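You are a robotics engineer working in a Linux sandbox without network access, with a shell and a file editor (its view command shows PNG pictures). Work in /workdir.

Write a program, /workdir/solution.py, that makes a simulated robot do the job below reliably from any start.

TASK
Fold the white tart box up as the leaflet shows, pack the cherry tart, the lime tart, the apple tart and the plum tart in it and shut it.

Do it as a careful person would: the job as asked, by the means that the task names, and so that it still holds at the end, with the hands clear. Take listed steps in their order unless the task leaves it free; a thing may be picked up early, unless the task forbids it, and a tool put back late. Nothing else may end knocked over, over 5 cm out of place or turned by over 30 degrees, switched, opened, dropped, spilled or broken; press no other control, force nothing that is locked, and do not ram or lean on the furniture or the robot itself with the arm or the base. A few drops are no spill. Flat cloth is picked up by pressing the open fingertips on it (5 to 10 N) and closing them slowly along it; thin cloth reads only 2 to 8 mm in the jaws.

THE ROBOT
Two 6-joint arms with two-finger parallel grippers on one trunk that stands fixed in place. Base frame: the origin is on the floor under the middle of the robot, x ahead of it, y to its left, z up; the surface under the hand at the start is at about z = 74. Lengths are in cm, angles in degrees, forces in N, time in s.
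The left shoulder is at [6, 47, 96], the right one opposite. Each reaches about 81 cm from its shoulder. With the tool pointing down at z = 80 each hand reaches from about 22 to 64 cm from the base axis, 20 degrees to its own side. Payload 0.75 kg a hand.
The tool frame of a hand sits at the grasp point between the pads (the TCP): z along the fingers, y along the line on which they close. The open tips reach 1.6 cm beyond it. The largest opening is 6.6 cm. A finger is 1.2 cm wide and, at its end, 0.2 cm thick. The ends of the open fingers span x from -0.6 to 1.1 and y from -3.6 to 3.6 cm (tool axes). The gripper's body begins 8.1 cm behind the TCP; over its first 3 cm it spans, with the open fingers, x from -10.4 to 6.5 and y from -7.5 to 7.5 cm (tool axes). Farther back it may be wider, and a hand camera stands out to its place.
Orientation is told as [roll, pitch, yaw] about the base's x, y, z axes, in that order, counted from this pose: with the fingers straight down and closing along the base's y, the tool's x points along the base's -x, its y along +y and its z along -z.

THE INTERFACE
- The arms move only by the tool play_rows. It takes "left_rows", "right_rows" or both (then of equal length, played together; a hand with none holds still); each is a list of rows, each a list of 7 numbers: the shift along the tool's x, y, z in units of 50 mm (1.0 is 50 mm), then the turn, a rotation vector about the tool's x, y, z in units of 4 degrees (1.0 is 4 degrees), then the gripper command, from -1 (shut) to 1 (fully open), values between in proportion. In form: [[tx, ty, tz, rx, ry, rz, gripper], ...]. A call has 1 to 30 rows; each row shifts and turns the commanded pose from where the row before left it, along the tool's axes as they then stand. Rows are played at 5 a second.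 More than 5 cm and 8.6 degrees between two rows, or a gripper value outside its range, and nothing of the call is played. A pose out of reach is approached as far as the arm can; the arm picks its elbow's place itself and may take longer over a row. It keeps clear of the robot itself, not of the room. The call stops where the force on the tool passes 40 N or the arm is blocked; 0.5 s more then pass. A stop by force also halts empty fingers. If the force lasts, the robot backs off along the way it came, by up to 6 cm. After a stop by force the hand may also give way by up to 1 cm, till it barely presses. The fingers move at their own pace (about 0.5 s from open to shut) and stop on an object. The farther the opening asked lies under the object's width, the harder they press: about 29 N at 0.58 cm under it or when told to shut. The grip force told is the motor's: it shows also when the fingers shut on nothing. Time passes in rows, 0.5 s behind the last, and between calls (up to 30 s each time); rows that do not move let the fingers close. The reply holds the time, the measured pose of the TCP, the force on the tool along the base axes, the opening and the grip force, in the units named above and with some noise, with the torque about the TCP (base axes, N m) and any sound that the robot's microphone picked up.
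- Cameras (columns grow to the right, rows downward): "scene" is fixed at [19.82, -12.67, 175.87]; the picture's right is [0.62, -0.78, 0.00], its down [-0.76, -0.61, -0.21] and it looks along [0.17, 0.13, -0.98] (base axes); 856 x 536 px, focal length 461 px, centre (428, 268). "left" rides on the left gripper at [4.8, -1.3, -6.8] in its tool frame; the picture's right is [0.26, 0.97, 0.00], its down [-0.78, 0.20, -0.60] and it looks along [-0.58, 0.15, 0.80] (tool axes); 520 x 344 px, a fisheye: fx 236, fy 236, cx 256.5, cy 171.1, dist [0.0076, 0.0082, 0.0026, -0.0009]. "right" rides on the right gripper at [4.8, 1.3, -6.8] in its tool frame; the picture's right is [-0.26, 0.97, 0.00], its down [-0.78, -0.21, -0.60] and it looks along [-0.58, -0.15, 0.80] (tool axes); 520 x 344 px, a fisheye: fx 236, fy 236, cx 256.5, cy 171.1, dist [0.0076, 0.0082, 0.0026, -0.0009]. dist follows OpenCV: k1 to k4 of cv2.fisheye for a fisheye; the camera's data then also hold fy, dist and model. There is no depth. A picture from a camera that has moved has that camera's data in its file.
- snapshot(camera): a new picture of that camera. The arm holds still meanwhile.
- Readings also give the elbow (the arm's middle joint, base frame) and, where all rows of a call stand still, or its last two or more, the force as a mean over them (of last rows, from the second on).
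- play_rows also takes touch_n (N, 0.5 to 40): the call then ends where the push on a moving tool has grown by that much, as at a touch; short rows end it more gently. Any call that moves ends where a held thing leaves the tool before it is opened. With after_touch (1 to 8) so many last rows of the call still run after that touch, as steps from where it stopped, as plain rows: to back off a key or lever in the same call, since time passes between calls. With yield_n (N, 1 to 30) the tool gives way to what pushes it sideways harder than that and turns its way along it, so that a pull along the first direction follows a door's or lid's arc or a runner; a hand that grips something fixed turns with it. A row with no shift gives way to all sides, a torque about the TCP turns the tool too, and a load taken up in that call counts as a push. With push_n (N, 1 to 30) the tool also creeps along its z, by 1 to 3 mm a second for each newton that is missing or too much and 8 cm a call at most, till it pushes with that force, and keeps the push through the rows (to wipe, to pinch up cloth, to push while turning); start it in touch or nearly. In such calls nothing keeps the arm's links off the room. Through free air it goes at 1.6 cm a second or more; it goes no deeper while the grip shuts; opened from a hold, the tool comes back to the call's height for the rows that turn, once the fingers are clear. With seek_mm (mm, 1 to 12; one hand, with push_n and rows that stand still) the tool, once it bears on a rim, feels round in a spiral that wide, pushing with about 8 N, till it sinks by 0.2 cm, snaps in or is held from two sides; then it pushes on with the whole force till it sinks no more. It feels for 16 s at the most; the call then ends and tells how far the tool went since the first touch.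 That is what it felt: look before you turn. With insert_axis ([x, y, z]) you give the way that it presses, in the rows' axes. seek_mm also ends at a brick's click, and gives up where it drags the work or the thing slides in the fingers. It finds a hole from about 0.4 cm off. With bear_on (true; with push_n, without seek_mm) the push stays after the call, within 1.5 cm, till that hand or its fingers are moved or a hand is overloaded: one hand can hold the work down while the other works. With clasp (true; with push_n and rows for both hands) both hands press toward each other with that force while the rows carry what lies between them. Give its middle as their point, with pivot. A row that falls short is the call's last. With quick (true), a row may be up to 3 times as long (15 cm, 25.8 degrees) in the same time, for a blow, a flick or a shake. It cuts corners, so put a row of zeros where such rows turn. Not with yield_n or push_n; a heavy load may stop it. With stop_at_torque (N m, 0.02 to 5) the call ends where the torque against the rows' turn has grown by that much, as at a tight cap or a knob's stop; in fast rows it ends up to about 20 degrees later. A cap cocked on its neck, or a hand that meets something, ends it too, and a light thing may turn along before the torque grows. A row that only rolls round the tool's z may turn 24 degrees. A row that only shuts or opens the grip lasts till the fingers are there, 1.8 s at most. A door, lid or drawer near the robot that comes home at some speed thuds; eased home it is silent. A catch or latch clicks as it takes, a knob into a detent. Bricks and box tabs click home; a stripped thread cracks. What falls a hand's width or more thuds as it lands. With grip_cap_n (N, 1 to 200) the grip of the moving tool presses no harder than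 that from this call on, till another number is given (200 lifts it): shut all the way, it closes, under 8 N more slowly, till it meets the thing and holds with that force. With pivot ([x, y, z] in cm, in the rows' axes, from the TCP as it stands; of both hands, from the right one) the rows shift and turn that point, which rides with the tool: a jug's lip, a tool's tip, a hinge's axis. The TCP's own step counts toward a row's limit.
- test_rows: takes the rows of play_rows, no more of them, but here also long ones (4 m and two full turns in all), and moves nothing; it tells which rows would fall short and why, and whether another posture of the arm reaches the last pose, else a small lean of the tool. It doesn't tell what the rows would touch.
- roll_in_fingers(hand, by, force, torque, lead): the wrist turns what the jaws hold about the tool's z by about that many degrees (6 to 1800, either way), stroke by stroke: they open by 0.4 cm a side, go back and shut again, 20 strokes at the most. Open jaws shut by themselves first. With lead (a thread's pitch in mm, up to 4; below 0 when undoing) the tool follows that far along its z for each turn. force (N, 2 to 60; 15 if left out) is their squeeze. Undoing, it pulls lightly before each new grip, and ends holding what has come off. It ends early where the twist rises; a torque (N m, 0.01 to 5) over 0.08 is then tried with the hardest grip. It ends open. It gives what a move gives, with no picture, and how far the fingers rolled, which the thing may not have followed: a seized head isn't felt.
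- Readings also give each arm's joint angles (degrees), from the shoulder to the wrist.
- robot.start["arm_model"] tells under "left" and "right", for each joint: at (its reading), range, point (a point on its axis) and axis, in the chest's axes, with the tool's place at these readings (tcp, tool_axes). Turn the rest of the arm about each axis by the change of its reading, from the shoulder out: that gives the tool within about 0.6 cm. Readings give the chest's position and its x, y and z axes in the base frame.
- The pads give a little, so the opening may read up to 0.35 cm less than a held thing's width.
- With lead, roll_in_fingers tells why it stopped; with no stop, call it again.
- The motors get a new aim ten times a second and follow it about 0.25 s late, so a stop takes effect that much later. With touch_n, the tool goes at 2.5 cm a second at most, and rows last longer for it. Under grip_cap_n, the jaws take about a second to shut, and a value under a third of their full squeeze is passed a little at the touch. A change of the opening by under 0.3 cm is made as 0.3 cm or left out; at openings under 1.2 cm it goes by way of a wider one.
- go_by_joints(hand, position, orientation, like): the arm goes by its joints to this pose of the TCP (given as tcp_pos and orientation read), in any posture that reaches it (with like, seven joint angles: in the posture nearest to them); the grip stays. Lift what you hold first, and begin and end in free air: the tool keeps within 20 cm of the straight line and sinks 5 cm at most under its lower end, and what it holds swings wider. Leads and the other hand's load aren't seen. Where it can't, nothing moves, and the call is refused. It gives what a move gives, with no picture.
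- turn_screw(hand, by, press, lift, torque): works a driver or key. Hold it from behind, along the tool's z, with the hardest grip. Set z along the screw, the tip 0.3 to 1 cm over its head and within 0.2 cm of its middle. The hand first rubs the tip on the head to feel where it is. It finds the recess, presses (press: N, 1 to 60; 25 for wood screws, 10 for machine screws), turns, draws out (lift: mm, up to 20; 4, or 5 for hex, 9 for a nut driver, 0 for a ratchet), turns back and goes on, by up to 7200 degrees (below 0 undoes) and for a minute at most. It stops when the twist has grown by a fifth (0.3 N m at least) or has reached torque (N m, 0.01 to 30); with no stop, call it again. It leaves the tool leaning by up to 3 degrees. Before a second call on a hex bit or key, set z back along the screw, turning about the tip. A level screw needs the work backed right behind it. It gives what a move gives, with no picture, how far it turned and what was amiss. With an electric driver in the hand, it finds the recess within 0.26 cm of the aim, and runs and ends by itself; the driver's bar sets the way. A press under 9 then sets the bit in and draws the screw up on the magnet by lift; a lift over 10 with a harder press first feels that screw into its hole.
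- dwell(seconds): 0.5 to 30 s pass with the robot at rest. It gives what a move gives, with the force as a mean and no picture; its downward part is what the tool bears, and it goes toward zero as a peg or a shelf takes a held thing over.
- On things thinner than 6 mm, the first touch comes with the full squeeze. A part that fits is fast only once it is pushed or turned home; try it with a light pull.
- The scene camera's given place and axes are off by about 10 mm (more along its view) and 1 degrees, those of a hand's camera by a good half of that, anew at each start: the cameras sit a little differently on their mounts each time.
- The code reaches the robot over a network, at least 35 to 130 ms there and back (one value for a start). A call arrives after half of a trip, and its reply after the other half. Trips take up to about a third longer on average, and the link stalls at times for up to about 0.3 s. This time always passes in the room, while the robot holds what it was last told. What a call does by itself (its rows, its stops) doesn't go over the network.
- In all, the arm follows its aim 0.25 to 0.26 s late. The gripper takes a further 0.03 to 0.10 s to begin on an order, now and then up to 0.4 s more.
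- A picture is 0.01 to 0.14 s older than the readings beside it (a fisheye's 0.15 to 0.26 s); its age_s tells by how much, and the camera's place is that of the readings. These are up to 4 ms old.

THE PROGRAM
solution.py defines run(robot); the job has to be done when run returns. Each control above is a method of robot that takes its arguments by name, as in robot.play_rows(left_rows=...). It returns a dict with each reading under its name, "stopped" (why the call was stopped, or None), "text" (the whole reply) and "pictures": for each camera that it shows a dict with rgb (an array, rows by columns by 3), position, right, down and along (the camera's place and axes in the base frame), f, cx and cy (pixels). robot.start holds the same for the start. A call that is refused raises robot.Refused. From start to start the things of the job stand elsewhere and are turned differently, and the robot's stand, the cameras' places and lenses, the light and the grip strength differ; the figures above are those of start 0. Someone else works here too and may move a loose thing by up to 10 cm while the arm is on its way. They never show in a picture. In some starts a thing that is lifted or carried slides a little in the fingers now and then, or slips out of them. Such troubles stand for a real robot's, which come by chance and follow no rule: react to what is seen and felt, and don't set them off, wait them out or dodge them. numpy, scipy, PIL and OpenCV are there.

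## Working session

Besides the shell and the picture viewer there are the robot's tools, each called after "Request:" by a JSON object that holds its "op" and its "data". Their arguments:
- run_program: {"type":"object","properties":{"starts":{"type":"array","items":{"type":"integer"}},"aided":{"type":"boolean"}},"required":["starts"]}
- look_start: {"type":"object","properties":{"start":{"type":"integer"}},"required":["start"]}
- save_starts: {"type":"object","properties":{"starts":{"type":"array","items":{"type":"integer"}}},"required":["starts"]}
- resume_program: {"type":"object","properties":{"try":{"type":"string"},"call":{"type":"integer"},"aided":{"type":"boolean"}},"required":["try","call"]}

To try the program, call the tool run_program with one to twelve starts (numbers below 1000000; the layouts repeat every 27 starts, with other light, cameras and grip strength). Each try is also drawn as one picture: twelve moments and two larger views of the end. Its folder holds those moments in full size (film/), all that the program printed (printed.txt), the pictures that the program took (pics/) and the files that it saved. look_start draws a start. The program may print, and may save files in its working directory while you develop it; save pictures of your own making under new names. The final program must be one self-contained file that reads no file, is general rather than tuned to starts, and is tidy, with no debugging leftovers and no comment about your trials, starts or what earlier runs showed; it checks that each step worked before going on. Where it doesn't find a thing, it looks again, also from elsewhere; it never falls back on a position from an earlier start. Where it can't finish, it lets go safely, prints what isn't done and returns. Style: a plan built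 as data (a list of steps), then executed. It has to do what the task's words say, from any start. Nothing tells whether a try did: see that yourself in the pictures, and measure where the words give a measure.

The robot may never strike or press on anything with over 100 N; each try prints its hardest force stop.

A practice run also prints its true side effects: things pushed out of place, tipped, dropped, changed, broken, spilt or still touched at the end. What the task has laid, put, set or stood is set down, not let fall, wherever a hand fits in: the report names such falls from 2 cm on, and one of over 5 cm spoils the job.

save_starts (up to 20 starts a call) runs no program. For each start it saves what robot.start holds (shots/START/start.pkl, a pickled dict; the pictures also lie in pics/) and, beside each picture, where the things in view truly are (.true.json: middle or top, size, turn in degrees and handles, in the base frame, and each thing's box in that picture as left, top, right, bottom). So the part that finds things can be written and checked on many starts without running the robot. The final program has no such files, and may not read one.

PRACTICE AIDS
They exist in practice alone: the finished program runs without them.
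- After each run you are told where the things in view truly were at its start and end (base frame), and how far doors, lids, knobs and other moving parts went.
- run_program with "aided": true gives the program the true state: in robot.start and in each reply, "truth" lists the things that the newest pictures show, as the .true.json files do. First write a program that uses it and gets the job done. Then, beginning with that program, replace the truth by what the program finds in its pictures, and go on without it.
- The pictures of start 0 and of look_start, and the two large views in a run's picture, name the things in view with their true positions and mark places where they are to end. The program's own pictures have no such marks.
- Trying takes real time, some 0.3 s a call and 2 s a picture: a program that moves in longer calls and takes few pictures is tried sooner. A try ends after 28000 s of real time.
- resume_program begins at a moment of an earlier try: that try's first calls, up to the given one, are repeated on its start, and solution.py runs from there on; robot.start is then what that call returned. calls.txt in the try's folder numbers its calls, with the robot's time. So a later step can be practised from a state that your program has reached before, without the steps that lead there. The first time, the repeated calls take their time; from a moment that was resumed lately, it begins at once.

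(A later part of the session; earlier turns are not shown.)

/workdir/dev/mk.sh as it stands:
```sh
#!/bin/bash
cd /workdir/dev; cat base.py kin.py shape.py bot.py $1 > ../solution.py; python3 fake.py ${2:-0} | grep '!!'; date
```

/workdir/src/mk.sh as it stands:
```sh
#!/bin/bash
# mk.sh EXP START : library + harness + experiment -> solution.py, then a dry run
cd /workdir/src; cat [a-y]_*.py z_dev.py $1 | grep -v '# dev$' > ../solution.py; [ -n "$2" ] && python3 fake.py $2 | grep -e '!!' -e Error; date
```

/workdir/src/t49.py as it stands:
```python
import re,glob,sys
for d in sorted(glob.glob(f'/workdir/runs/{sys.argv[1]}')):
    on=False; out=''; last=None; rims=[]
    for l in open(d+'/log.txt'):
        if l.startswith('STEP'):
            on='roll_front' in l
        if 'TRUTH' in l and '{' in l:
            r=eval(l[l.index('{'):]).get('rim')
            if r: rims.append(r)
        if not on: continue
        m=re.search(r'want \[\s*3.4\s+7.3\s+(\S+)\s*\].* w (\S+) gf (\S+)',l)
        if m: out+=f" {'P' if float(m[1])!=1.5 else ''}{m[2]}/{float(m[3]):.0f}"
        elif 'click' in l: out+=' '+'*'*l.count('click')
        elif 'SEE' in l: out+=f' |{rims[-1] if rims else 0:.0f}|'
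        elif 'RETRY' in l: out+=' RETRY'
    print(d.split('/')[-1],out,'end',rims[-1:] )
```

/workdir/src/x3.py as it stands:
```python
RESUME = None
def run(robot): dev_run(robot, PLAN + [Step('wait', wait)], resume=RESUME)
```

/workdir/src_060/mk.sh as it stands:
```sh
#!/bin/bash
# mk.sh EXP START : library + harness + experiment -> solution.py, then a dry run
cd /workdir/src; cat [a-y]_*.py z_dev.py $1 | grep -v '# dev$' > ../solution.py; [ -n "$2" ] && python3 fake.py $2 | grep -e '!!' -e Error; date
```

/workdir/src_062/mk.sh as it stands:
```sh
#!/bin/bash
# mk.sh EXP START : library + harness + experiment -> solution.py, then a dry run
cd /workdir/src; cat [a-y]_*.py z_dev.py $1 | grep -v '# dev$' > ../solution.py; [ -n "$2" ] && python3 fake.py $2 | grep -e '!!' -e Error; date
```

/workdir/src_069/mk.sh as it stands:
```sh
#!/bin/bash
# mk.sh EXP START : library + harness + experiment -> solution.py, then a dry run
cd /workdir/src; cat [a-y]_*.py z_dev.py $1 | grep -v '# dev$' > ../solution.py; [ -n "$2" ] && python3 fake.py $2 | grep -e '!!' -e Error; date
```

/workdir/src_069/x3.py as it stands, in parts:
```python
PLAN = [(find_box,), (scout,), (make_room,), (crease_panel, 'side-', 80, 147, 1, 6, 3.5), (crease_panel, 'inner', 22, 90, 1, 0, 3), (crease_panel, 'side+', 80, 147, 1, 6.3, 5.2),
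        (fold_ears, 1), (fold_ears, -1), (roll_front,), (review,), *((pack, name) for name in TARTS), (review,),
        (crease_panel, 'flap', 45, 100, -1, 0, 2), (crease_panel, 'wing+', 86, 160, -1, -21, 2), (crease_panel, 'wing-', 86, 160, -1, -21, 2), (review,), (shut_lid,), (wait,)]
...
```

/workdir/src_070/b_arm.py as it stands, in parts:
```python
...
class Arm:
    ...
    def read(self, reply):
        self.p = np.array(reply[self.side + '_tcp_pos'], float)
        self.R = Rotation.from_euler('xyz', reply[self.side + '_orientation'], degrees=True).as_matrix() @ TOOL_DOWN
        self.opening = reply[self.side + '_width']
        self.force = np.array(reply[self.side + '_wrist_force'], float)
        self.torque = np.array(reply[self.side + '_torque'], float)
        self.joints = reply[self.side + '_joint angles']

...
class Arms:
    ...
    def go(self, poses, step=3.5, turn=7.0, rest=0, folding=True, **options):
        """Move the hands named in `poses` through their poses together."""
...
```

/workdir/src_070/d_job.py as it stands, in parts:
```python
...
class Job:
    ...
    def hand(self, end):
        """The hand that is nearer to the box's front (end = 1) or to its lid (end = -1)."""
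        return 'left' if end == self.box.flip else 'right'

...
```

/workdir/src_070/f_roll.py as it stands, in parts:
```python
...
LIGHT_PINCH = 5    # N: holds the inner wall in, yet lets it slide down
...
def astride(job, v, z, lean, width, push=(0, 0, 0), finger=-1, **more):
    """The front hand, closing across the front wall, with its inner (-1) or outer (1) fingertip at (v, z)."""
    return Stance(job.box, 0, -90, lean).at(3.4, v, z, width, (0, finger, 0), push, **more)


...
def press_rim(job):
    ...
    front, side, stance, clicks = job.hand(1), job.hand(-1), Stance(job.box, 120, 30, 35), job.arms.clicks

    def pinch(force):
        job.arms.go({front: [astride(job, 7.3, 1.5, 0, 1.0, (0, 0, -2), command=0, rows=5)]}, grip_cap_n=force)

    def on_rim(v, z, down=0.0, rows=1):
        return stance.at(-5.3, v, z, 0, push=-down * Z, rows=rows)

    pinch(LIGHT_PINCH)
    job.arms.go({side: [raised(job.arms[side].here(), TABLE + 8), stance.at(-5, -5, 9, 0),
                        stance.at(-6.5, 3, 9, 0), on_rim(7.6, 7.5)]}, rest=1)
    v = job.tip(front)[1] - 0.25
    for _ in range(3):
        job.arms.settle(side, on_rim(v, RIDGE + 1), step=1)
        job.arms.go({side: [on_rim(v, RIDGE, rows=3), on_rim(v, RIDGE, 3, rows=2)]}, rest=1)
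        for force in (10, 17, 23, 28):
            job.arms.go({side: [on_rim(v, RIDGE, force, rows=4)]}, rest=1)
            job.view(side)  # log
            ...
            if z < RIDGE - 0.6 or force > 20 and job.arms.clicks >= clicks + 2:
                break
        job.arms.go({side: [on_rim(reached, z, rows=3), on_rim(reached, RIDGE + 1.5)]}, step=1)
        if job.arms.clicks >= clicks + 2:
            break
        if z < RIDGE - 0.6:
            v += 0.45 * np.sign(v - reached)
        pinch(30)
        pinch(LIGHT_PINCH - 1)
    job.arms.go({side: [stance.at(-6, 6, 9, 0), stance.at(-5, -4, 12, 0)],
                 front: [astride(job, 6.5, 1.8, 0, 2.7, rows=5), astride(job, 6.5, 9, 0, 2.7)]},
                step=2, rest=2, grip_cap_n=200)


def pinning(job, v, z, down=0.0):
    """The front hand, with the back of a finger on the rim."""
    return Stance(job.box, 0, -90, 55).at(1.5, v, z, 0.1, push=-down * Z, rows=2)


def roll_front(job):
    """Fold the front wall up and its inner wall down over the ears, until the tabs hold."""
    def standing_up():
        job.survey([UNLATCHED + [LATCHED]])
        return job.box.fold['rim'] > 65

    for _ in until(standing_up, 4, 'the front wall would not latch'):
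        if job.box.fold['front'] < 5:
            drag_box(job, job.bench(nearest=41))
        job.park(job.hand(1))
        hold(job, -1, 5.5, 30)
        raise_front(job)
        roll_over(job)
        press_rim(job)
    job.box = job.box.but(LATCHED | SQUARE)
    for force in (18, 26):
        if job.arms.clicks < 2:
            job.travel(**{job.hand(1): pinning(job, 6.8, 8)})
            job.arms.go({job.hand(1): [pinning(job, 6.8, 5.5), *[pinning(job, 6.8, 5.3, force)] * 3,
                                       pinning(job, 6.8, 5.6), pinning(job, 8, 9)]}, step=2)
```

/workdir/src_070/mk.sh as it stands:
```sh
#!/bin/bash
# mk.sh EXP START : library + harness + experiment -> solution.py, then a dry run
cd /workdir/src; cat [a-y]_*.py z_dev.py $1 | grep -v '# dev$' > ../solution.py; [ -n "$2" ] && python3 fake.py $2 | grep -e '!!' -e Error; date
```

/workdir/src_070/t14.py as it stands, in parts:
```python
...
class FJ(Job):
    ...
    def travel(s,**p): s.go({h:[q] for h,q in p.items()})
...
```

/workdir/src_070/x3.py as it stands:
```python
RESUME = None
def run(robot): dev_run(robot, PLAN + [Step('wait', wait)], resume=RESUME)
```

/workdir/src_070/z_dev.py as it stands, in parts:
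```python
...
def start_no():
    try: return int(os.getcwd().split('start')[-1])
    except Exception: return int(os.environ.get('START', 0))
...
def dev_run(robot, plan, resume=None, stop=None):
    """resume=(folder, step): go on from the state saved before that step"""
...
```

```bash
cd /workdir/src && python3 - <<'E'
import re
p='b_arm.py'; s=open(p).read()
s=s.replace("""        self.opening = reply[self.side + '_width']
""","""        self.opening = reply[self.side + '_width']
        self.squeeze = reply[self.side + '_finger_force']
""")
open(p,'w').write(s)
p='f_roll.py'; s=open(p).read()
s=s.replace("""    def on_rim(v, z, down=0.0, rows=1):""","""    def pinch_lightly(force):
        pinch(force)
        if job.arms[front].squeeze > 2 * force:    # jaws that are already shut may keep their squeeze
            job.arms.go({front: [astride(job, 7.05, 1.5, 0, 1.5, (0, 0, -2), rows=4)]})
            pinch(force)

    def on_rim(v, z, down=0.0, rows=1):""")
s=s.replace("""    pinch(LIGHT_PINCH)
    job.arms.go({side: [raised""","""    pinch_lightly(LIGHT_PINCH)
    job.arms.go({side: [raised""")
s=s.replace("""        pinch(LIGHT_PINCH - 1)""","""        pinch_lightly(LIGHT_PINCH - 1)""")
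s=s.replace("""    for force in (18, 26):
        if job.arms.clicks < 2:
            job.travel(**{job.hand(1): pinning(job, 6.8, 8)})
            job.arms.go({job.hand(1): [pinning(job, 6.8, 5.5), *[pinning(job, 6.8, 5.3, force)] * 3,
                                       pinning(job, 6.8, 5.6), pinning(job, 8, 9)]}, step=2)
""","""    for force in (19, 26):
        job.travel(**{job.hand(1): pinning(job, 6.8, 8)})
        job.arms.go({job.hand(1): [pinning(job, 6.8, 5.5), *[pinning(job, 6.8, 5.3, force)] * 3,
                                   pinning(job, 6.8, 5.6), pinning(job, 8, 9)]}, step=2)
        if job.arms.clicks >= 2:
            break
""")
open(p,'w').write(s)
E
cat > x9.py <<'E'
RESUME = None
def run(robot):
    folder = {1082: '070_start1082', 1084: '070_start1084', 10: '069_start10', 22: '069_start22'}[start_no()]
    dev_run(robot, PLAN, resume=(folder, 8), stop=10)
E
./mk.sh x3.py 15; ./mk.sh x9.py; for f in 070_start1082 070_start1084 069_start10 069_start22; do grep "^STEP 8 " ../runs/$f/log.txt; done
```

```text
!! sim time 1087.0000000000014
!! rows 567 e8a7aded1c367016d727d96d4cfff4fa
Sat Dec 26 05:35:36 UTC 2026
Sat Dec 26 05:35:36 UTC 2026
STEP 8 after call 335 t=484 roll_front []
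STEP 8 after call 272 t=390 roll_front []
STEP 8 after call 282 t=410 roll_front []
STEP 8 after call 302 t=426 roll_front []
```

Request:
{"op": "resume_program", "data": {"try": "070_start1082", "call": 335, "aided": true}}

```text
start 1082: the program ran to its end; ended at 552 s after 42 calls; force stops 0; side effects: none; picture: runs/071_start1082/film.png
truly, at the start (base frame, cm): white tart box middle [48.3, 7.0, 74.1], turned 149.0 degrees; cherry tart middle [48.7, 32.5, 74.9], turned 16.0 degrees; white tart box inside top [48.2, 6.9, 74.3], turned 149.0 degrees; lime tart middle [35.6, -31.1, 74.9], turned 121.0 degrees; apple tart middle [61.1, 36.8, 74.9], turned 121.0 degrees; plum tart middle [62.8, -27.5, 74.9], turned -142.0 degrees; white tart box right side middle [39.1, 12.5, 74.1], turned to -0.0 degrees (shut 90.0, open 0.0); white tart box right front ear middle [44.6, 21.7, 74.1], turned to -0.0 degrees (shut 90.0, open 0.0); white tart box right back ear middle [33.6, 3.3, 74.1], turned to 0.0 degrees (shut 90.0, open 0.0); white tart box front wall middle [53.8, 16.2, 74.1], turned to -0.0 degrees (shut 90.0, open 0.0); white tart box wall top middle [55.3, 18.7, 74.1], turned to -0.0 degrees (shut 90.0, open 0.0); white tart box right lid wing middle [29.1, -6.3, 74.1], turned to 0.0 degrees (shut 90.0, open 0.0); white tart box inner wall middle [56.7, 21.1, 74.1], turned to -0.0 degrees (shut 90.0, open 0.0); white tart box lid middle [37.6, -11.0, 74.1], turned to 0.0 degrees (shut 90.0, open 0.0); white tart box back wall middle [42.8, -2.2, 74.1], turned to -0.0 degrees (shut 90.0, open 0.0); white tart box lid flap middle [32.6, -19.3, 74.1], turned to 0.0 degrees (shut 90.0, open 0.0)
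truly, at the end (base frame, cm): white tart box middle [41.4, 1.6, 74.2], turned -180.0 degrees; cherry tart middle [48.7, 32.5, 74.9], turned 16.0 degrees; white tart box inside top [41.4, 1.4, 74.3], turned -180.0 degrees; lime tart middle [56.4, -32.6, 74.9], turned 106.0 degrees; apple tart middle [61.1, 36.8, 74.9], turned 121.0 degrees; plum tart middle [62.8, -27.5, 74.9], turned -142.0 degrees; white tart box wall top middle [41.3, 9.4, 79.3], turned to 81.5 degrees (shut 90.0, open 0.0); white tart box front wall middle [41.3, 9.7, 76.7], turned to 89.5 degrees (shut 90.0, open 0.0); white tart box inner wall middle [41.3, 9.0, 76.8], turned to 97.6 degrees (shut 90.0, open 0.0); white tart box right front ear middle [36.1, 9.4, 76.8], turned to 89.6 degrees (shut 90.0, open 0.0); white tart box right back ear middle [36.0, -6.1, 76.8], turned to 93.6 degrees (shut 90.0, open 0.0); white tart box left back ear middle [46.7, -6.1, 76.8], turned to 92.8 degrees (shut 90.0, open 0.0); white tart box back wall middle [41.4, -9.2, 74.2], turned to -0.0 degrees (shut 90.0, open 0.0); white tart box right side middle [33.2, 1.5, 76.7], turned to 88.9 degrees (shut 90.0, open 0.0); white tart box lid middle [41.4, -19.4, 74.1], turned to 0.0 degrees (shut 90.0, open 0.0); white tart box left side middle [49.6, 1.6, 76.7], turned to 88.9 degrees (shut 90.0, open 0.0)
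truly, parts that move: white tart box right side turns from 90 (shut) to 0 (open) degrees: -0 at the start, -0 to 142.2 on the way, 88.9 at the end; white tart box right front ear turns from 90 (shut) to 0 (open) degrees: -0 at the start, -16.5 to 172 on the way, 89.6 at the end; white tart box right back ear turns from 90 (shut) to 0 (open) degrees: 0 at the start, -16.4 to 172 on the way, 93.6 at the end; white tart box front wall turns from 90 (shut) to 0 (open) degrees: -0 at the start, -0.2 to 90.6 on the way, 89.5 at the end; white tart box wall top turns from 90 (shut) to 0 (open) degrees: -0 at the start, -0 to 81.5 on the way, 81.5 at the end; white tart box right lid wing turns from 90 (shut) to 0 (open) degrees: 0 at the start, 0 to 0.4 on the way, 0.4 at the end; white tart box inner wall turns from 90 (shut) to 0 (open) degrees: -0 at the start, -0 to 121.6 on the way, 97.6 at the end; white tart box lid turns from 90 (shut) to 0 (open) degrees: 0 at the start, -0.4 to 0.1 on the way, 0 at the end
```

Request:
{"op": "resume_program", "data": {"try": "070_start1084", "call": 272, "aided": true}}

```text
start 1084: the program ran to its end; ended at 454 s after 39 calls; force stops 0; side effects: none; picture: runs/072_start1084/film.png
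truly, at the start (base frame, cm): white tart box middle [43.7, -1.0, 74.1], turned 159.0 degrees; cherry tart middle [36.4, 21.4, 74.9], turned 28.0 degrees; white tart box inside top [43.6, -1.2, 74.3], turned 159.0 degrees; lime tart middle [37.1, -41.4, 74.9], turned -41.0 degrees; apple tart middle [61.9, 27.5, 74.9], turned 132.0 degrees; plum tart middle [54.0, -35.3, 74.9], turned 133.0 degrees; white tart box right front ear middle [37.5, 12.8, 74.1], turned to -0.0 degrees (shut 90.0, open 0.0); white tart box right side middle [33.7, 2.8, 74.1], turned to -0.0 degrees (shut 90.0, open 0.0); white tart box lid middle [36.3, -20.6, 74.1], turned to 0.0 degrees (shut 90.0, open 0.0); white tart box front wall middle [47.5, 9.0, 74.1], turned to -0.0 degrees (shut 90.0, open 0.0); white tart box left lid wing middle [45.2, -24.3, 74.1], turned to 0.0 degrees (shut 90.0, open 0.0); white tart box back wall middle [39.9, -11.0, 74.1], turned to -0.0 degrees (shut 90.0, open 0.0); white tart box wall top middle [48.5, 11.7, 74.1], turned to -0.0 degrees (shut 90.0, open 0.0); white tart box right lid wing middle [27.1, -17.5, 74.1], turned to 0.0 degrees (shut 90.0, open 0.0); white tart box lid flap middle [32.8, -29.7, 74.1], turned to 0.0 degrees (shut 90.0, open 0.0); white tart box inner wall middle [49.5, 14.4, 74.1], turned to -0.0 degrees (shut 90.0, open 0.0)
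truly, at the end (base frame, cm): white tart box middle [41.6, 1.6, 74.1], turned -179.0 degrees; cherry tart middle [40.4, 29.5, 74.9], turned 42.0 degrees; white tart box inside top [41.6, 1.5, 74.3], turned -179.0 degrees; lime tart middle [37.1, -41.4, 74.9], turned -41.0 degrees; apple tart middle [61.9, 27.5, 74.9], turned 132.0 degrees; plum tart middle [54.0, -35.3, 74.9], turned 133.0 degrees; white tart box wall top middle [41.5, 9.5, 79.3], turned to 82.0 degrees (shut 90.0, open 0.0); white tart box front wall middle [41.5, 9.8, 76.7], turned to 89.5 degrees (shut 90.0, open 0.0); white tart box inner wall middle [41.5, 9.1, 76.8], turned to 97.2 degrees (shut 90.0, open 0.0); white tart box right front ear middle [36.2, 9.4, 76.8], turned to 89.6 degrees (shut 90.0, open 0.0); white tart box right back ear middle [36.4, -6.1, 76.8], turned to 93.5 degrees (shut 90.0, open 0.0); white tart box left back ear middle [47.1, -6.0, 76.8], turned to 92.0 degrees (shut 90.0, open 0.0); white tart box back wall middle [41.8, -9.1, 74.1], turned to -0.0 degrees (shut 90.0, open 0.0); white tart box right side middle [33.4, 1.5, 76.7], turned to 89.0 degrees (shut 90.0, open 0.0); white tart box lid middle [41.9, -19.3, 74.1], turned to 0.0 degrees (shut 90.0, open 0.0); white tart box left side middle [49.8, 1.7, 76.7], turned to 89.0 degrees (shut 90.0, open 0.0)
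truly, parts that move: white tart box right front ear turns from 90 (shut) to 0 (open) degrees: -0 at the start, -15.2 to 172 on the way, 89.6 at the end; white tart box right side turns from 90 (shut) to 0 (open) degrees: -0 at the start, -0 to 141.9 on the way, 89 at the end; white tart box lid turns from 90 (shut) to 0 (open) degrees: 0 at the start, -0.3 to 0 on the way, 0 at the end; white tart box front wall turns from 90 (shut) to 0 (open) degrees: -0 at the start, -0.2 to 90.6 on the way, 89.5 at the end; white tart box left lid wing turns from 90 (shut) to 0 (open) degrees: 0 at the start, 0 to 0.4 on the way, 0.3 at the end; white tart box back wall turns from 90 (shut) to 0 (open) degrees: -0 at the start, -0.1 to 0.3 on the way, -0 at the end; white tart box wall top turns from 90 (shut) to 0 (open) degrees: -0 at the start, -0 to 82 on the way, 82 at the end; white tart box right lid wing turns from 90 (shut) to 0 (open) degrees: 0 at the start, 0 to 0.4 on the way, 0.4 at the end
```

Request:
{"op": "resume_program", "data": {"try": "069_start22", "call": 302, "aided": true}}

```text
start 22: the program ran to its end; ended at 487 s after 37 calls; force stops 0; side effects: none; picture: runs/073_start22/film.png
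truly, at the start (base frame, cm): white tart box middle [46.3, 5.7, 74.1], turned 170.0 degrees; cherry tart middle [41.0, 32.1, 74.9], turned 102.0 degrees; white tart box inside top [46.3, 5.5, 74.3], turned 170.0 degrees; lime tart middle [35.1, -39.2, 74.9], turned 178.0 degrees; apple tart middle [66.5, 24.3, 74.9], turned 15.0 degrees; plum tart middle [37.0, -30.1, 74.9], turned 27.0 degrees; white tart box lid flap middle [41.1, -24.5, 74.1], turned to 0.0 degrees (shut 90.0, open 0.0); white tart box right lid wing middle [33.2, -13.6, 74.1], turned to 0.0 degrees (shut 90.0, open 0.0); white tart box lid middle [42.7, -14.9, 74.1], turned to 0.0 degrees (shut 90.0, open 0.0); white tart box right front ear middle [37.6, 18.1, 74.1], turned to -0.0 degrees (shut 90.0, open 0.0); white tart box left lid wing middle [52.2, -16.9, 74.1], turned to 0.0 degrees (shut 90.0, open 0.0); white tart box wall top middle [48.7, 19.1, 74.1], turned to -0.0 degrees (shut 90.0, open 0.0); white tart box front wall middle [48.2, 16.2, 74.1], turned to -0.0 degrees (shut 90.0, open 0.0); white tart box back wall middle [44.5, -4.9, 74.1], turned to -0.0 degrees (shut 90.0, open 0.0); white tart box inner wall middle [49.2, 21.9, 74.1], turned to -0.0 degrees (shut 90.0, open 0.0); white tart box right back ear middle [34.0, -3.0, 74.1], turned to 0.0 degrees (shut 90.0, open 0.0)
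truly, at the end (base frame, cm): white tart box middle [41.9, 2.2, 74.2], turned -180.0 degrees; cherry tart middle [41.0, 32.1, 74.9], turned 102.0 degrees; white tart box inside top [41.9, 2.1, 74.3], turned -180.0 degrees; lime tart middle [35.1, -39.2, 74.9], turned 178.0 degrees; apple tart middle [66.5, 24.3, 74.9], turned 15.0 degrees; plum tart middle [44.5, -37.0, 74.9], turned 27.0 degrees; white tart box wall top middle [41.9, 10.1, 79.3], turned to 82.4 degrees (shut 90.0, open 0.0); white tart box front wall middle [41.9, 10.4, 76.7], turned to 89.5 degrees (shut 90.0, open 0.0); white tart box right back ear middle [36.6, -5.4, 76.8], turned to 93.6 degrees (shut 90.0, open 0.0); white tart box inner wall middle [41.9, 9.7, 76.8], turned to 96.7 degrees (shut 90.0, open 0.0); white tart box right front ear middle [36.6, 10.1, 76.8], turned to 89.6 degrees (shut 90.0, open 0.0); white tart box left back ear middle [47.3, -5.4, 76.8], turned to 92.9 degrees (shut 90.0, open 0.0); white tart box back wall middle [41.9, -8.5, 74.2], turned to -0.0 degrees (shut 90.0, open 0.0); white tart box right side middle [33.7, 2.2, 76.7], turned to 89.0 degrees (shut 90.0, open 0.0); white tart box lid middle [42.0, -18.7, 74.1], turned to 0.0 degrees (shut 90.0, open 0.0); white tart box left side middle [50.1, 2.3, 76.7], turned to 89.0 degrees (shut 90.0, open 0.0)
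truly, parts that move: white tart box lid flap turns from 90 (shut) to 0 (open) degrees: 0 at the start, 0 to 0.4 on the way, 0.4 at the end; white tart box right lid wing turns from 90 (shut) to 0 (open) degrees: 0 at the start, 0 to 0.4 on the way, 0.3 at the end; white tart box lid turns from 90 (shut) to 0 (open) degrees: 0 at the start, -0.4 to 0.1 on the way, 0 at the end; white tart box right front ear turns from 90 (shut) to 0 (open) degrees: -0 at the start, -15.6 to 172 on the way, 89.6 at the end; white tart box left lid wing turns from 90 (shut) to 0 (open) degrees: 0 at the start, 0 to 0.6 on the way, 0.5 at the end; white tart box wall top turns from 90 (shut) to 0 (open) degrees: -0 at the start, -0 to 82.4 on the way, 82.4 at the end; white tart box front wall turns from 90 (shut) to 0 (open) degrees: -0 at the start, -0.2 to 91.2 on the way, 89.5 at the end; white tart box back wall turns from 90 (shut) to 0 (open) degrees: -0 at the start, -0.1 to 0.4 on the way, -0 at the end
```

```bash
cd /workdir/src && python3 t49.py '07[123]_*'; tail -22 ../runs/071_start1082/log.txt | cut -c1-200; awk '/^STEP 19/,/^STEP 20/' ../runs/070_start1084/log.txt | cut -c1-200 | sed -n 1,16p
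```

```text
071_start1082  |0| P1.93/25 P0.8/29 0.88/6 ** |79| end [81.5]
072_start1084  |0| P0.82/33 0.94/6 ** |80| end [82.0]
073_start22  |0| P0.82/33 0.96/6 ** |81| end [82.4]
[364] t=531 r want [-5.3   7.53  5.6 ] off [-0.15  0.1   0.18] r [ 1.2  1.3 -0.9] F [ 4.  9. 24.] T [-0.08 -0.31 -0.02] w 0.0 gf 6.2
   [365] right TRUTH ([41.3, 1.7, 74.2], 0.0, 0) {'front': 90.5, 'rim': 76.0, 'inner': 104.3, 'side+': 88.6, 'side-': 88.6, 'front ear+': 90.0, 'front ear-': 90.0, 'back ear+': 92.8, 'back ear-': 93.6
   !! ['heard: click, click']
[366] t=533 r want [-5.3   7.53  5.6 ] off [-0.18  0.08  0.12] r [ 1.4  1.7 -1.2] F [ 3.  5. 29.] T [ 0.18 -0.44  0.21] w 0.0 gf 5.5
   [367] right TRUTH ([41.3, 1.7, 74.1], 0.0, 0) {'front': 90.5, 'rim': 80.0, 'inner': 100.4, 'side+': 88.8, 'side-': 88.8, 'front ear+': 90.0, 'front ear-': 90.0, 'back ear+': 92.8, 'back ear-': 93.6
[368] t=534 r want [-5.3   7.29  7.1 ] off [-0.06 -0.03 -0.31] r [-0.5  0.4  0.2] F [-0.  0. -3.] T [ 0.02 -0.02 -0.01] w 0.0 gf 5.7
[369] t=537 r want [-5. -4. 12.] off [ 0.06 -0.03 -0.15] r [-0.2  0.1  0. ] F [ 2.  6. -2.] T [-0.02  0.11 -0.13] w 0.0 gf 6.6
[369] t=537 l want [3.4 6.5 9. ] off [ 0.09  0.02 -0.58] r [ 0.   0.1 -0.2] F [ 1. -1. -4.] T [-0.04 -0.06  0.01] w 2.7 gf 0.0
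[370] t=541 l want [-2.   10.34 14.74] off [ 0.02  0.1  -0.37] r [-0.1  0.1 -0.1] F [ 2. -3. -2.] T [-0.04 -0.07  0.05] w 6.59 gf 0.1
[370] t=541 r want [ -2.   -10.34  14.74] off [ 0.08 -0.03  0.13] r [-0.2  0.1 -0.1] F [-5. -3.  1.] T [-0.   -0.07 -0.08] w 6.59 gf 0.0
   [371] left TRUTH ([41.3, 1.6, 74.1], 0.0, 0) {'front': 89.5, 'rim': 78.8, 'inner': 100.2, 'side-': 88.8, 'front ear+': 89.6, 'front ear-': 89.6, 'back ear+': 92.8, 'back ear-': 93.6}
   [372] right TRUTH ([41.3, 1.6, 74.1], 0.0, 0) {'front': 89.5, 'rim': 78.8, 'inner': 100.2, 'side-': 88.8, 'front ear+': 89.6, 'front ear-': 89.6, 'back ear+': 92.8, 'back ear-': 93.6}
   SEE [41.01  1.41  0.5 ] {'front': 87.4, 'rim': 91.0, 'inner': 90.0, 'side+': 87.9, 'front ear+': 94.6, 'back ear+': 93.0, 'side-': 87.9, 'front ear-': 92.7, 'back ear-': 92.8} 0.81
[373] t=545 l want [1.95 8.11 8.92] off [-0.1   0.13 -0.3 ] r [-0.   0.2 -0.2] F [ 1. -1.  1.] T [ 0.02 -0.03 -0.15] w 0.0 gf 23.3
[374] t=548 l want [1.5 8.  9. ] off [ 0.06  0.06 -0.5 ] r [-0.1  0.1 -0. ] F [ 5. -4. -4.] T [ 0.02 -0.07  0.08] w 0.0 gf 23.8
STEP 9 after call 374 t=548 survey []
[375] t=552 l want [-2. 11. 13.] off [-0.07  0.13 -0.37] r [-0.5 -0.2 -0.3] F [ 1. -0.  2.] T [0.03 0.09 0.06] w 6.55 gf 0.0
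[375] t=552 r want [ -2.   -10.34  14.74] off [0.04 0.15 0.13] r [0.2 0.  0.3] F [-1.  0.  1.] T [-0.05  0.02 -0.06] w 6.59 gf 0.1
   [376] left TRUTH ([41.4, 1.6, 74.2], 0.0, 0) {'front': 89.5, 'rim': 81.5, 'inner': 97.6, 'side-': 88.9, 'front ear+': 89.6, 'front ear-': 89.6, 'back ear+': 92.8, 'back ear-': 93.6}
   [377] right TRUTH ([41.4, 1.6, 74.2], 0.0, 0) {'front': 89.5, 'rim': 81.5, 'inner': 97.6, 'side-': 88.9, 'front ear+': 89.6, 'front ear-': 89.6, 'back ear+': 92.8, 'back ear-': 93.6}
   SEE [41.07  1.37  0.46] {'front': 88.4, 'rim': 90.1, 'inner': 90.0, 'side+': 88.4, 'front ear+': 90.0, 'back ear+': 92.6, 'side-': 88.9, 'front ear-': 90.0, 'back ear-': 92.9} 0.82
STEP 10 after call 377 t=552
STEP 19 after call 634 t=884 shut_lid []
[635] t=886 l want [-2.   16.82 14.85] off [-0.18  0.19  0.03] r [ 0.1 -0.3 -0.2] F [ 5. -3. -1.] T [0.04 0.05 0.  ] w 6.59 gf 0.0
[635] t=886 r want [-10.58 -23.5   20.74] off [-0.37  0.11  0.26] r [ 0.6 -0.4  0.1] F [4. 4. 1.] T [-0.05  0.06  0.06] w 6.59 gf 0.0
   [636] left TRUTH ([41.4, 2.4, 74.1], 0.0, 0) {'front': 89.5, 'rim': 78.9, 'inner': 100.1, 'flap': 52.9, 'side+': 88.7, 'side-': 88.7, 'wing-': 89.4, 'front ear+': 89.6, 'front ear-': 89.6}
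   [637] right TRUTH ([41.4, 2.4, 74.1], 0.0, 0) {'front': 89.5, 'rim': 78.9, 'inner': 100.1, 'flap': 52.9, 'side+': 88.7, 'side-': 88.7, 'wing-': 89.4, 'front ear+': 89.6, 'front ear-': 89.6}
   SEE [40.6   2.51 -0.67] {'front': 88.0, 'rim': 90.5, 'inner': 90.0, 'flap': 51.9, 'side+': 89.5, 'wing+': 87.0, 'front ear+': 90.0, 'back ear+': 92.2, 'side-': 87.4, 'wing-': 87.3, 'front ear-': 90
[638] t=890 l want [-0.    7.4   9.45] off [-0.11 -0.07  0.19] r [ 0.1 -0.4 -0.2] F [-5.  5.  1.] T [-0.04 -0.01 -0.02] w 3.0 gf 0.1
[638] t=890 r want [  0.  -19.    2.8] off [-0.39 -0.37  0.02] r [-0.2  0.1  0. ] F [-3. -2.  2.] T [-0.02  0.07 -0.04] w 2.96 gf 0.1
[639] t=896 l want [-1.28  8.14 11.  ] off [-0.13  0.08 -0.01] r [0.5 0.1 0. ] F [-0. -0. -2.] T [-0.01 -0.   -0.01] w 3.0 gf 0.1
[639] t=896 r want [ -0.94 -18.71  11.  ] off [-0.32 -0.12  0.16] r [ 0.2 -0.3 -0.6] F [ 0. -1. -3.] T [ 0.09 -0.04 -0.05] w 2.96 gf 0.0
   [640] left TRUTH ([40.4, 2.8, 74.1], 0.0, 0) {'front': 89.5, 'rim': 79.0, 'inner': 100.1, 'side-': 88.7, 'wing+': 86.0, 'wing-': 89.3, 'front ear+': 89.6, 'front ear-': 89.6}
   [641] right TRUTH ([40.4, 2.8, 74.1], 0.0, 0) {'front': 89.5, 'rim': 79.0, 'inner': 100.1, 'side-': 88.7, 'wing+': 86.0, 'wing-': 89.3, 'front ear+': 89.6, 'front ear-': 89.6}
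   SEE [39.72  2.91 -0.66] {'front': 87.7, 'rim': 90.5, 'inner': 90.0, 'flap': 52.1, 'side+': 88.7, 'wing+': 86.4, 'front ear+': 90.0, 'back ear+': 91.8, 'side-': 87.4, 'wing-': 88.5, 'front ear-': 90
[642] t=900 l want [1.95 8.11 8.92] off [-0.27  0.02 -0.05] r [ 0.1  0.1 -0.1] F [ 1. -0.  2.] T [-0.01 -0.01 -0.14] w 0.0 gf 25.0
[642] t=900 r want [ -7.65 -23.15   9.01] off [-0.39  0.11  0.24] r [ 0.4 -0.2 -0.3] F [ 3.  2. -2.] T [0.01 0.06 0.04] w 2.96 gf 0.1
[643] t=901 l want [1.5 6.8 5.2] off [-0.2  -0.05  0.26] r [ 0.3 -1.1 -1.3] F [-4.  2. 21.] T [-0.36  0.28 -0.1 ] w 0.0 gf 25.6
```

```bash
cd /workdir/src && ./mk.sh x9.py && sed -i 's/if job.arms\[front\].squeeze > 2 \* force:/if True:/; s/for force in (19, 26):/for force in (25, 28):/' ../solution.py && grep -n "if True\|in (25, 28)" ../solution.py
```

```text
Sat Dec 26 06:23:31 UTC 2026
1340:        if True:    # jaws that are already shut may keep their squeeze
1392:    for force in (25, 28):
```

Request:
{"op": "resume_program", "data": {"try": "070_start1082", "call": 335, "aided": true}}

```text
start 1082: the program ran to its end; ended at 556 s after 42 calls; force stops 0; side effects: none; picture: runs/074_start1082/film.png
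truly, at the start (base frame, cm): white tart box middle [48.3, 7.0, 74.1], turned 149.0 degrees; cherry tart middle [48.7, 32.5, 74.9], turned 16.0 degrees; white tart box inside top [48.2, 6.9, 74.3], turned 149.0 degrees; lime tart middle [35.6, -31.1, 74.9], turned 121.0 degrees; apple tart middle [61.1, 36.8, 74.9], turned 121.0 degrees; plum tart middle [62.8, -27.5, 74.9], turned -142.0 degrees; white tart box right side middle [39.1, 12.5, 74.1], turned to -0.0 degrees (shut 90.0, open 0.0); white tart box right front ear middle [44.6, 21.7, 74.1], turned to -0.0 degrees (shut 90.0, open 0.0); white tart box right back ear middle [33.6, 3.3, 74.1], turned to 0.0 degrees (shut 90.0, open 0.0); white tart box front wall middle [53.8, 16.2, 74.1], turned to -0.0 degrees (shut 90.0, open 0.0); white tart box wall top middle [55.3, 18.7, 74.1], turned to -0.0 degrees (shut 90.0, open 0.0); white tart box right lid wing middle [29.1, -6.3, 74.1], turned to 0.0 degrees (shut 90.0, open 0.0); white tart box inner wall middle [56.7, 21.1, 74.1], turned to -0.0 degrees (shut 90.0, open 0.0); white tart box lid middle [37.6, -11.0, 74.1], turned to 0.0 degrees (shut 90.0, open 0.0); white tart box back wall middle [42.8, -2.2, 74.1], turned to -0.0 degrees (shut 90.0, open 0.0); white tart box lid flap middle [32.6, -19.3, 74.1], turned to 0.0 degrees (shut 90.0, open 0.0)
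truly, at the end (base frame, cm): white tart box middle [41.4, 1.8, 74.2], turned 180.0 degrees; cherry tart middle [48.7, 32.5, 74.9], turned 16.0 degrees; white tart box inside top [41.4, 1.6, 74.3], turned 180.0 degrees; lime tart middle [56.4, -32.6, 74.9], turned 106.0 degrees; apple tart middle [61.1, 36.8, 74.9], turned 121.0 degrees; plum tart middle [62.8, -27.5, 74.9], turned -142.0 degrees; white tart box wall top middle [41.5, 9.6, 79.3], turned to 89.6 degrees (shut 90.0, open 0.0); white tart box front wall middle [41.5, 10.0, 76.7], turned to 89.4 degrees (shut 90.0, open 0.0); white tart box inner wall middle [41.5, 9.3, 76.7], turned to 89.6 degrees (shut 90.0, open 0.0); white tart box right front ear middle [36.2, 9.7, 76.7], turned to 89.6 degrees (shut 90.0, open 0.0); white tart box right back ear middle [36.1, -5.8, 76.7], turned to 93.5 degrees (shut 90.0, open 0.0); white tart box left back ear middle [46.7, -5.9, 76.7], turned to 92.8 degrees (shut 90.0, open 0.0); white tart box back wall middle [41.4, -8.9, 74.2], turned to -0.0 degrees (shut 90.0, open 0.0); white tart box right side middle [33.3, 1.8, 76.7], turned to 89.3 degrees (shut 90.0, open 0.0); white tart box lid middle [41.3, -19.1, 74.1], turned to 0.0 degrees (shut 90.0, open 0.0); white tart box left side middle [49.6, 1.7, 76.7], turned to 89.3 degrees (shut 90.0, open 0.0)
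truly, parts that move: white tart box right side turns from 90 (shut) to 0 (open) degrees: -0 at the start, -0 to 89.3 on the way, 89.3 at the end; white tart box right front ear turns from 90 (shut) to 0 (open) degrees: -0 at the start, -0 to 101.6 on the way, 89.6 at the end; white tart box right back ear turns from 90 (shut) to 0 (open) degrees: 0 at the start, 0 to 93.6 on the way, 93.5 at the end; white tart box front wall turns from 90 (shut) to 0 (open) degrees: -0 at the start, -0 to 90.5 on the way, 89.4 at the end; white tart box wall top turns from 90 (shut) to 0 (open) degrees: -0 at the start, -0 to 89.6 on the way, 89.6 at the end; white tart box right lid wing turns from 90 (shut) to 0 (open) degrees: 0 at the start, 0 to 0.4 on the way, 0.4 at the end; white tart box inner wall turns from 90 (shut) to 0 (open) degrees: -0 at the start, -0 to 123.4 on the way, 89.6 at the end; white tart box lid turns from 90 (shut) to 0 (open) degrees: 0 at the start, -0.1 to 0 on the way, 0 at the end
```

Request:
{"op": "resume_program", "data": {"try": "070_start1084", "call": 272, "aided": true}}

```text
start 1084: the program ran to its end; ended at 496 s after 73 calls; force stops 0; side effects: none; picture: runs/075_start1084/film.png
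truly, at the start (base frame, cm): white tart box middle [43.7, -1.0, 74.1], turned 159.0 degrees; cherry tart middle [36.4, 21.4, 74.9], turned 28.0 degrees; white tart box inside top [43.6, -1.2, 74.3], turned 159.0 degrees; lime tart middle [37.1, -41.4, 74.9], turned -41.0 degrees; apple tart middle [61.9, 27.5, 74.9], turned 132.0 degrees; plum tart middle [54.0, -35.3, 74.9], turned 133.0 degrees; white tart box right front ear middle [37.5, 12.8, 74.1], turned to -0.0 degrees (shut 90.0, open 0.0); white tart box right side middle [33.7, 2.8, 74.1], turned to -0.0 degrees (shut 90.0, open 0.0); white tart box lid middle [36.3, -20.6, 74.1], turned to 0.0 degrees (shut 90.0, open 0.0); white tart box front wall middle [47.5, 9.0, 74.1], turned to -0.0 degrees (shut 90.0, open 0.0); white tart box left lid wing middle [45.2, -24.3, 74.1], turned to 0.0 degrees (shut 90.0, open 0.0); white tart box back wall middle [39.9, -11.0, 74.1], turned to -0.0 degrees (shut 90.0, open 0.0); white tart box wall top middle [48.5, 11.7, 74.1], turned to -0.0 degrees (shut 90.0, open 0.0); white tart box right lid wing middle [27.1, -17.5, 74.1], turned to 0.0 degrees (shut 90.0, open 0.0); white tart box lid flap middle [32.8, -29.7, 74.1], turned to 0.0 degrees (shut 90.0, open 0.0); white tart box inner wall middle [49.5, 14.4, 74.1], turned to -0.0 degrees (shut 90.0, open 0.0)
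truly, at the end (base frame, cm): white tart box middle [41.7, 1.7, 74.2], turned -179.0 degrees; cherry tart middle [40.4, 29.5, 74.9], turned 42.0 degrees; white tart box inside top [41.7, 1.6, 74.3], turned -179.0 degrees; lime tart middle [37.1, -41.4, 74.9], turned -41.0 degrees; apple tart middle [61.9, 27.5, 74.9], turned 132.0 degrees; plum tart middle [54.0, -35.3, 74.9], turned 133.0 degrees; white tart box wall top middle [41.6, 9.6, 79.3], turned to 89.0 degrees (shut 90.0, open 0.0); white tart box front wall middle [41.6, 9.9, 76.7], turned to 89.4 degrees (shut 90.0, open 0.0); white tart box inner wall middle [41.6, 9.2, 76.7], turned to 90.2 degrees (shut 90.0, open 0.0); white tart box right front ear middle [36.4, 9.5, 76.7], turned to 89.6 degrees (shut 90.0, open 0.0); white tart box right back ear middle [36.5, -6.0, 76.7], turned to 93.2 degrees (shut 90.0, open 0.0); white tart box left back ear middle [47.2, -5.9, 76.7], turned to 91.7 degrees (shut 90.0, open 0.0); white tart box back wall middle [41.9, -9.0, 74.2], turned to -0.1 degrees (shut 90.0, open 0.0); white tart box right side middle [33.5, 1.6, 76.7], turned to 89.3 degrees (shut 90.0, open 0.0); white tart box lid middle [42.0, -19.2, 74.1], turned to 0.0 degrees (shut 90.0, open 0.0); white tart box left side middle [49.9, 1.8, 76.7], turned to 89.3 degrees (shut 90.0, open 0.0)
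truly, parts that move: white tart box right front ear turns from 90 (shut) to 0 (open) degrees: -0 at the start, -0 to 97.6 on the way, 89.6 at the end; white tart box right side turns from 90 (shut) to 0 (open) degrees: -0 at the start, -0 to 89.3 on the way, 89.3 at the end; white tart box lid turns from 90 (shut) to 0 (open) degrees: 0 at the start, -0.3 to 0 on the way, 0 at the end; white tart box front wall turns from 90 (shut) to 0 (open) degrees: -0 at the start, -0 to 90.6 on the way, 89.4 at the end; white tart box left lid wing turns from 90 (shut) to 0 (open) degrees: 0 at the start, 0 to 0.3 on the way, 0.3 at the end; white tart box back wall turns from 90 (shut) to 0 (open) degrees: -0 at the start, -0.5 to 0.3 on the way, -0.1 at the end; white tart box wall top turns from 90 (shut) to 0 (open) degrees: -0 at the start, -0 to 89 on the way, 89 at the end; white tart box right lid wing turns from 90 (shut) to 0 (open) degrees: 0 at the start, 0 to 0.4 on the way, 0.4 at the end
```

Request:
{"op": "resume_program", "data": {"try": "069_start22", "call": 302, "aided": true}}

```text
start 22: the program ran to its end; ended at 497 s after 44 calls; force stops 0; side effects: none; picture: runs/076_start22/film.png
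truly, at the start (base frame, cm): white tart box middle [46.3, 5.7, 74.1], turned 170.0 degrees; cherry tart middle [41.0, 32.1, 74.9], turned 102.0 degrees; white tart box inside top [46.3, 5.5, 74.3], turned 170.0 degrees; lime tart middle [35.1, -39.2, 74.9], turned 178.0 degrees; apple tart middle [66.5, 24.3, 74.9], turned 15.0 degrees; plum tart middle [37.0, -30.1, 74.9], turned 27.0 degrees; white tart box lid flap middle [41.1, -24.5, 74.1], turned to 0.0 degrees (shut 90.0, open 0.0); white tart box right lid wing middle [33.2, -13.6, 74.1], turned to 0.0 degrees (shut 90.0, open 0.0); white tart box lid middle [42.7, -14.9, 74.1], turned to 0.0 degrees (shut 90.0, open 0.0); white tart box right front ear middle [37.6, 18.1, 74.1], turned to -0.0 degrees (shut 90.0, open 0.0); white tart box left lid wing middle [52.2, -16.9, 74.1], turned to 0.0 degrees (shut 90.0, open 0.0); white tart box wall top middle [48.7, 19.1, 74.1], turned to -0.0 degrees (shut 90.0, open 0.0); white tart box front wall middle [48.2, 16.2, 74.1], turned to -0.0 degrees (shut 90.0, open 0.0); white tart box back wall middle [44.5, -4.9, 74.1], turned to -0.0 degrees (shut 90.0, open 0.0); white tart box inner wall middle [49.2, 21.9, 74.1], turned to -0.0 degrees (shut 90.0, open 0.0); white tart box right back ear middle [34.0, -3.0, 74.1], turned to 0.0 degrees (shut 90.0, open 0.0)
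truly, at the end (base frame, cm): white tart box middle [41.9, 2.3, 74.2], turned 180.0 degrees; cherry tart middle [41.0, 32.1, 74.9], turned 102.0 degrees; white tart box inside top [41.9, 2.1, 74.3], turned 180.0 degrees; lime tart middle [35.1, -39.2, 74.9], turned 178.0 degrees; apple tart middle [66.5, 24.3, 74.9], turned 15.0 degrees; plum tart middle [44.5, -37.0, 74.9], turned 27.0 degrees; white tart box wall top middle [41.9, 10.1, 79.3], turned to 89.4 degrees (shut 90.0, open 0.0); white tart box front wall middle [41.9, 10.5, 76.7], turned to 89.4 degrees (shut 90.0, open 0.0); white tart box inner wall middle [41.9, 9.7, 76.7], turned to 89.8 degrees (shut 90.0, open 0.0); white tart box right back ear middle [36.5, -5.4, 76.7], turned to 93.6 degrees (shut 90.0, open 0.0); white tart box right front ear middle [36.6, 10.1, 76.7], turned to 89.6 degrees (shut 90.0, open 0.0); white tart box left back ear middle [47.2, -5.4, 76.7], turned to 92.9 degrees (shut 90.0, open 0.0); white tart box back wall middle [41.9, -8.4, 74.2], turned to -0.1 degrees (shut 90.0, open 0.0); white tart box right side middle [33.7, 2.3, 76.7], turned to 89.3 degrees (shut 90.0, open 0.0); white tart box lid middle [41.9, -18.6, 74.1], turned to 0.0 degrees (shut 90.0, open 0.0); white tart box left side middle [50.1, 2.3, 76.7], turned to 89.3 degrees (shut 90.0, open 0.0)
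truly, parts that move: white tart box lid flap turns from 90 (shut) to 0 (open) degrees: 0 at the start, 0 to 0 on the way, 0 at the end; white tart box right lid wing turns from 90 (shut) to 0 (open) degrees: 0 at the start, 0 to 0.3 on the way, 0.3 at the end; white tart box lid turns from 90 (shut) to 0 (open) degrees: 0 at the start, -0.4 to 0 on the way, 0 at the end; white tart box right front ear turns from 90 (shut) to 0 (open) degrees: -0 at the start, -0 to 93.3 on the way, 89.6 at the end; white tart box left lid wing turns from 90 (shut) to 0 (open) degrees: 0 at the start, 0 to 0.5 on the way, 0.5 at the end; white tart box wall top turns from 90 (shut) to 0 (open) degrees: -0 at the start, -0 to 89.4 on the way, 89.4 at the end; white tart box front wall turns from 90 (shut) to 0 (open) degrees: -0 at the start, -0 to 90.6 on the way, 89.4 at the end; white tart box back wall turns from 90 (shut) to 0 (open) degrees: -0 at the start, -0.1 to 0.4 on the way, -0.1 at the end
```

```bash
cd /workdir/src && python3 t49.py '07[456]_*'
```

```text
074_start1082  |0| P1.53/28 P0.8/31 0.9/5 0.99/6 ** |78| end [89.6]
075_start1084  |0| P0.86/24 0.82/23 1.05/6 0.86/17 0.86/17 1.09/2 0.86/12 0.86/12 0.86/11 ** |79| end [89.0]
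076_start22  |0| P1.97/28 P0.8/31 0.89/7 1.24/4 ** |79| end [89.4]
```

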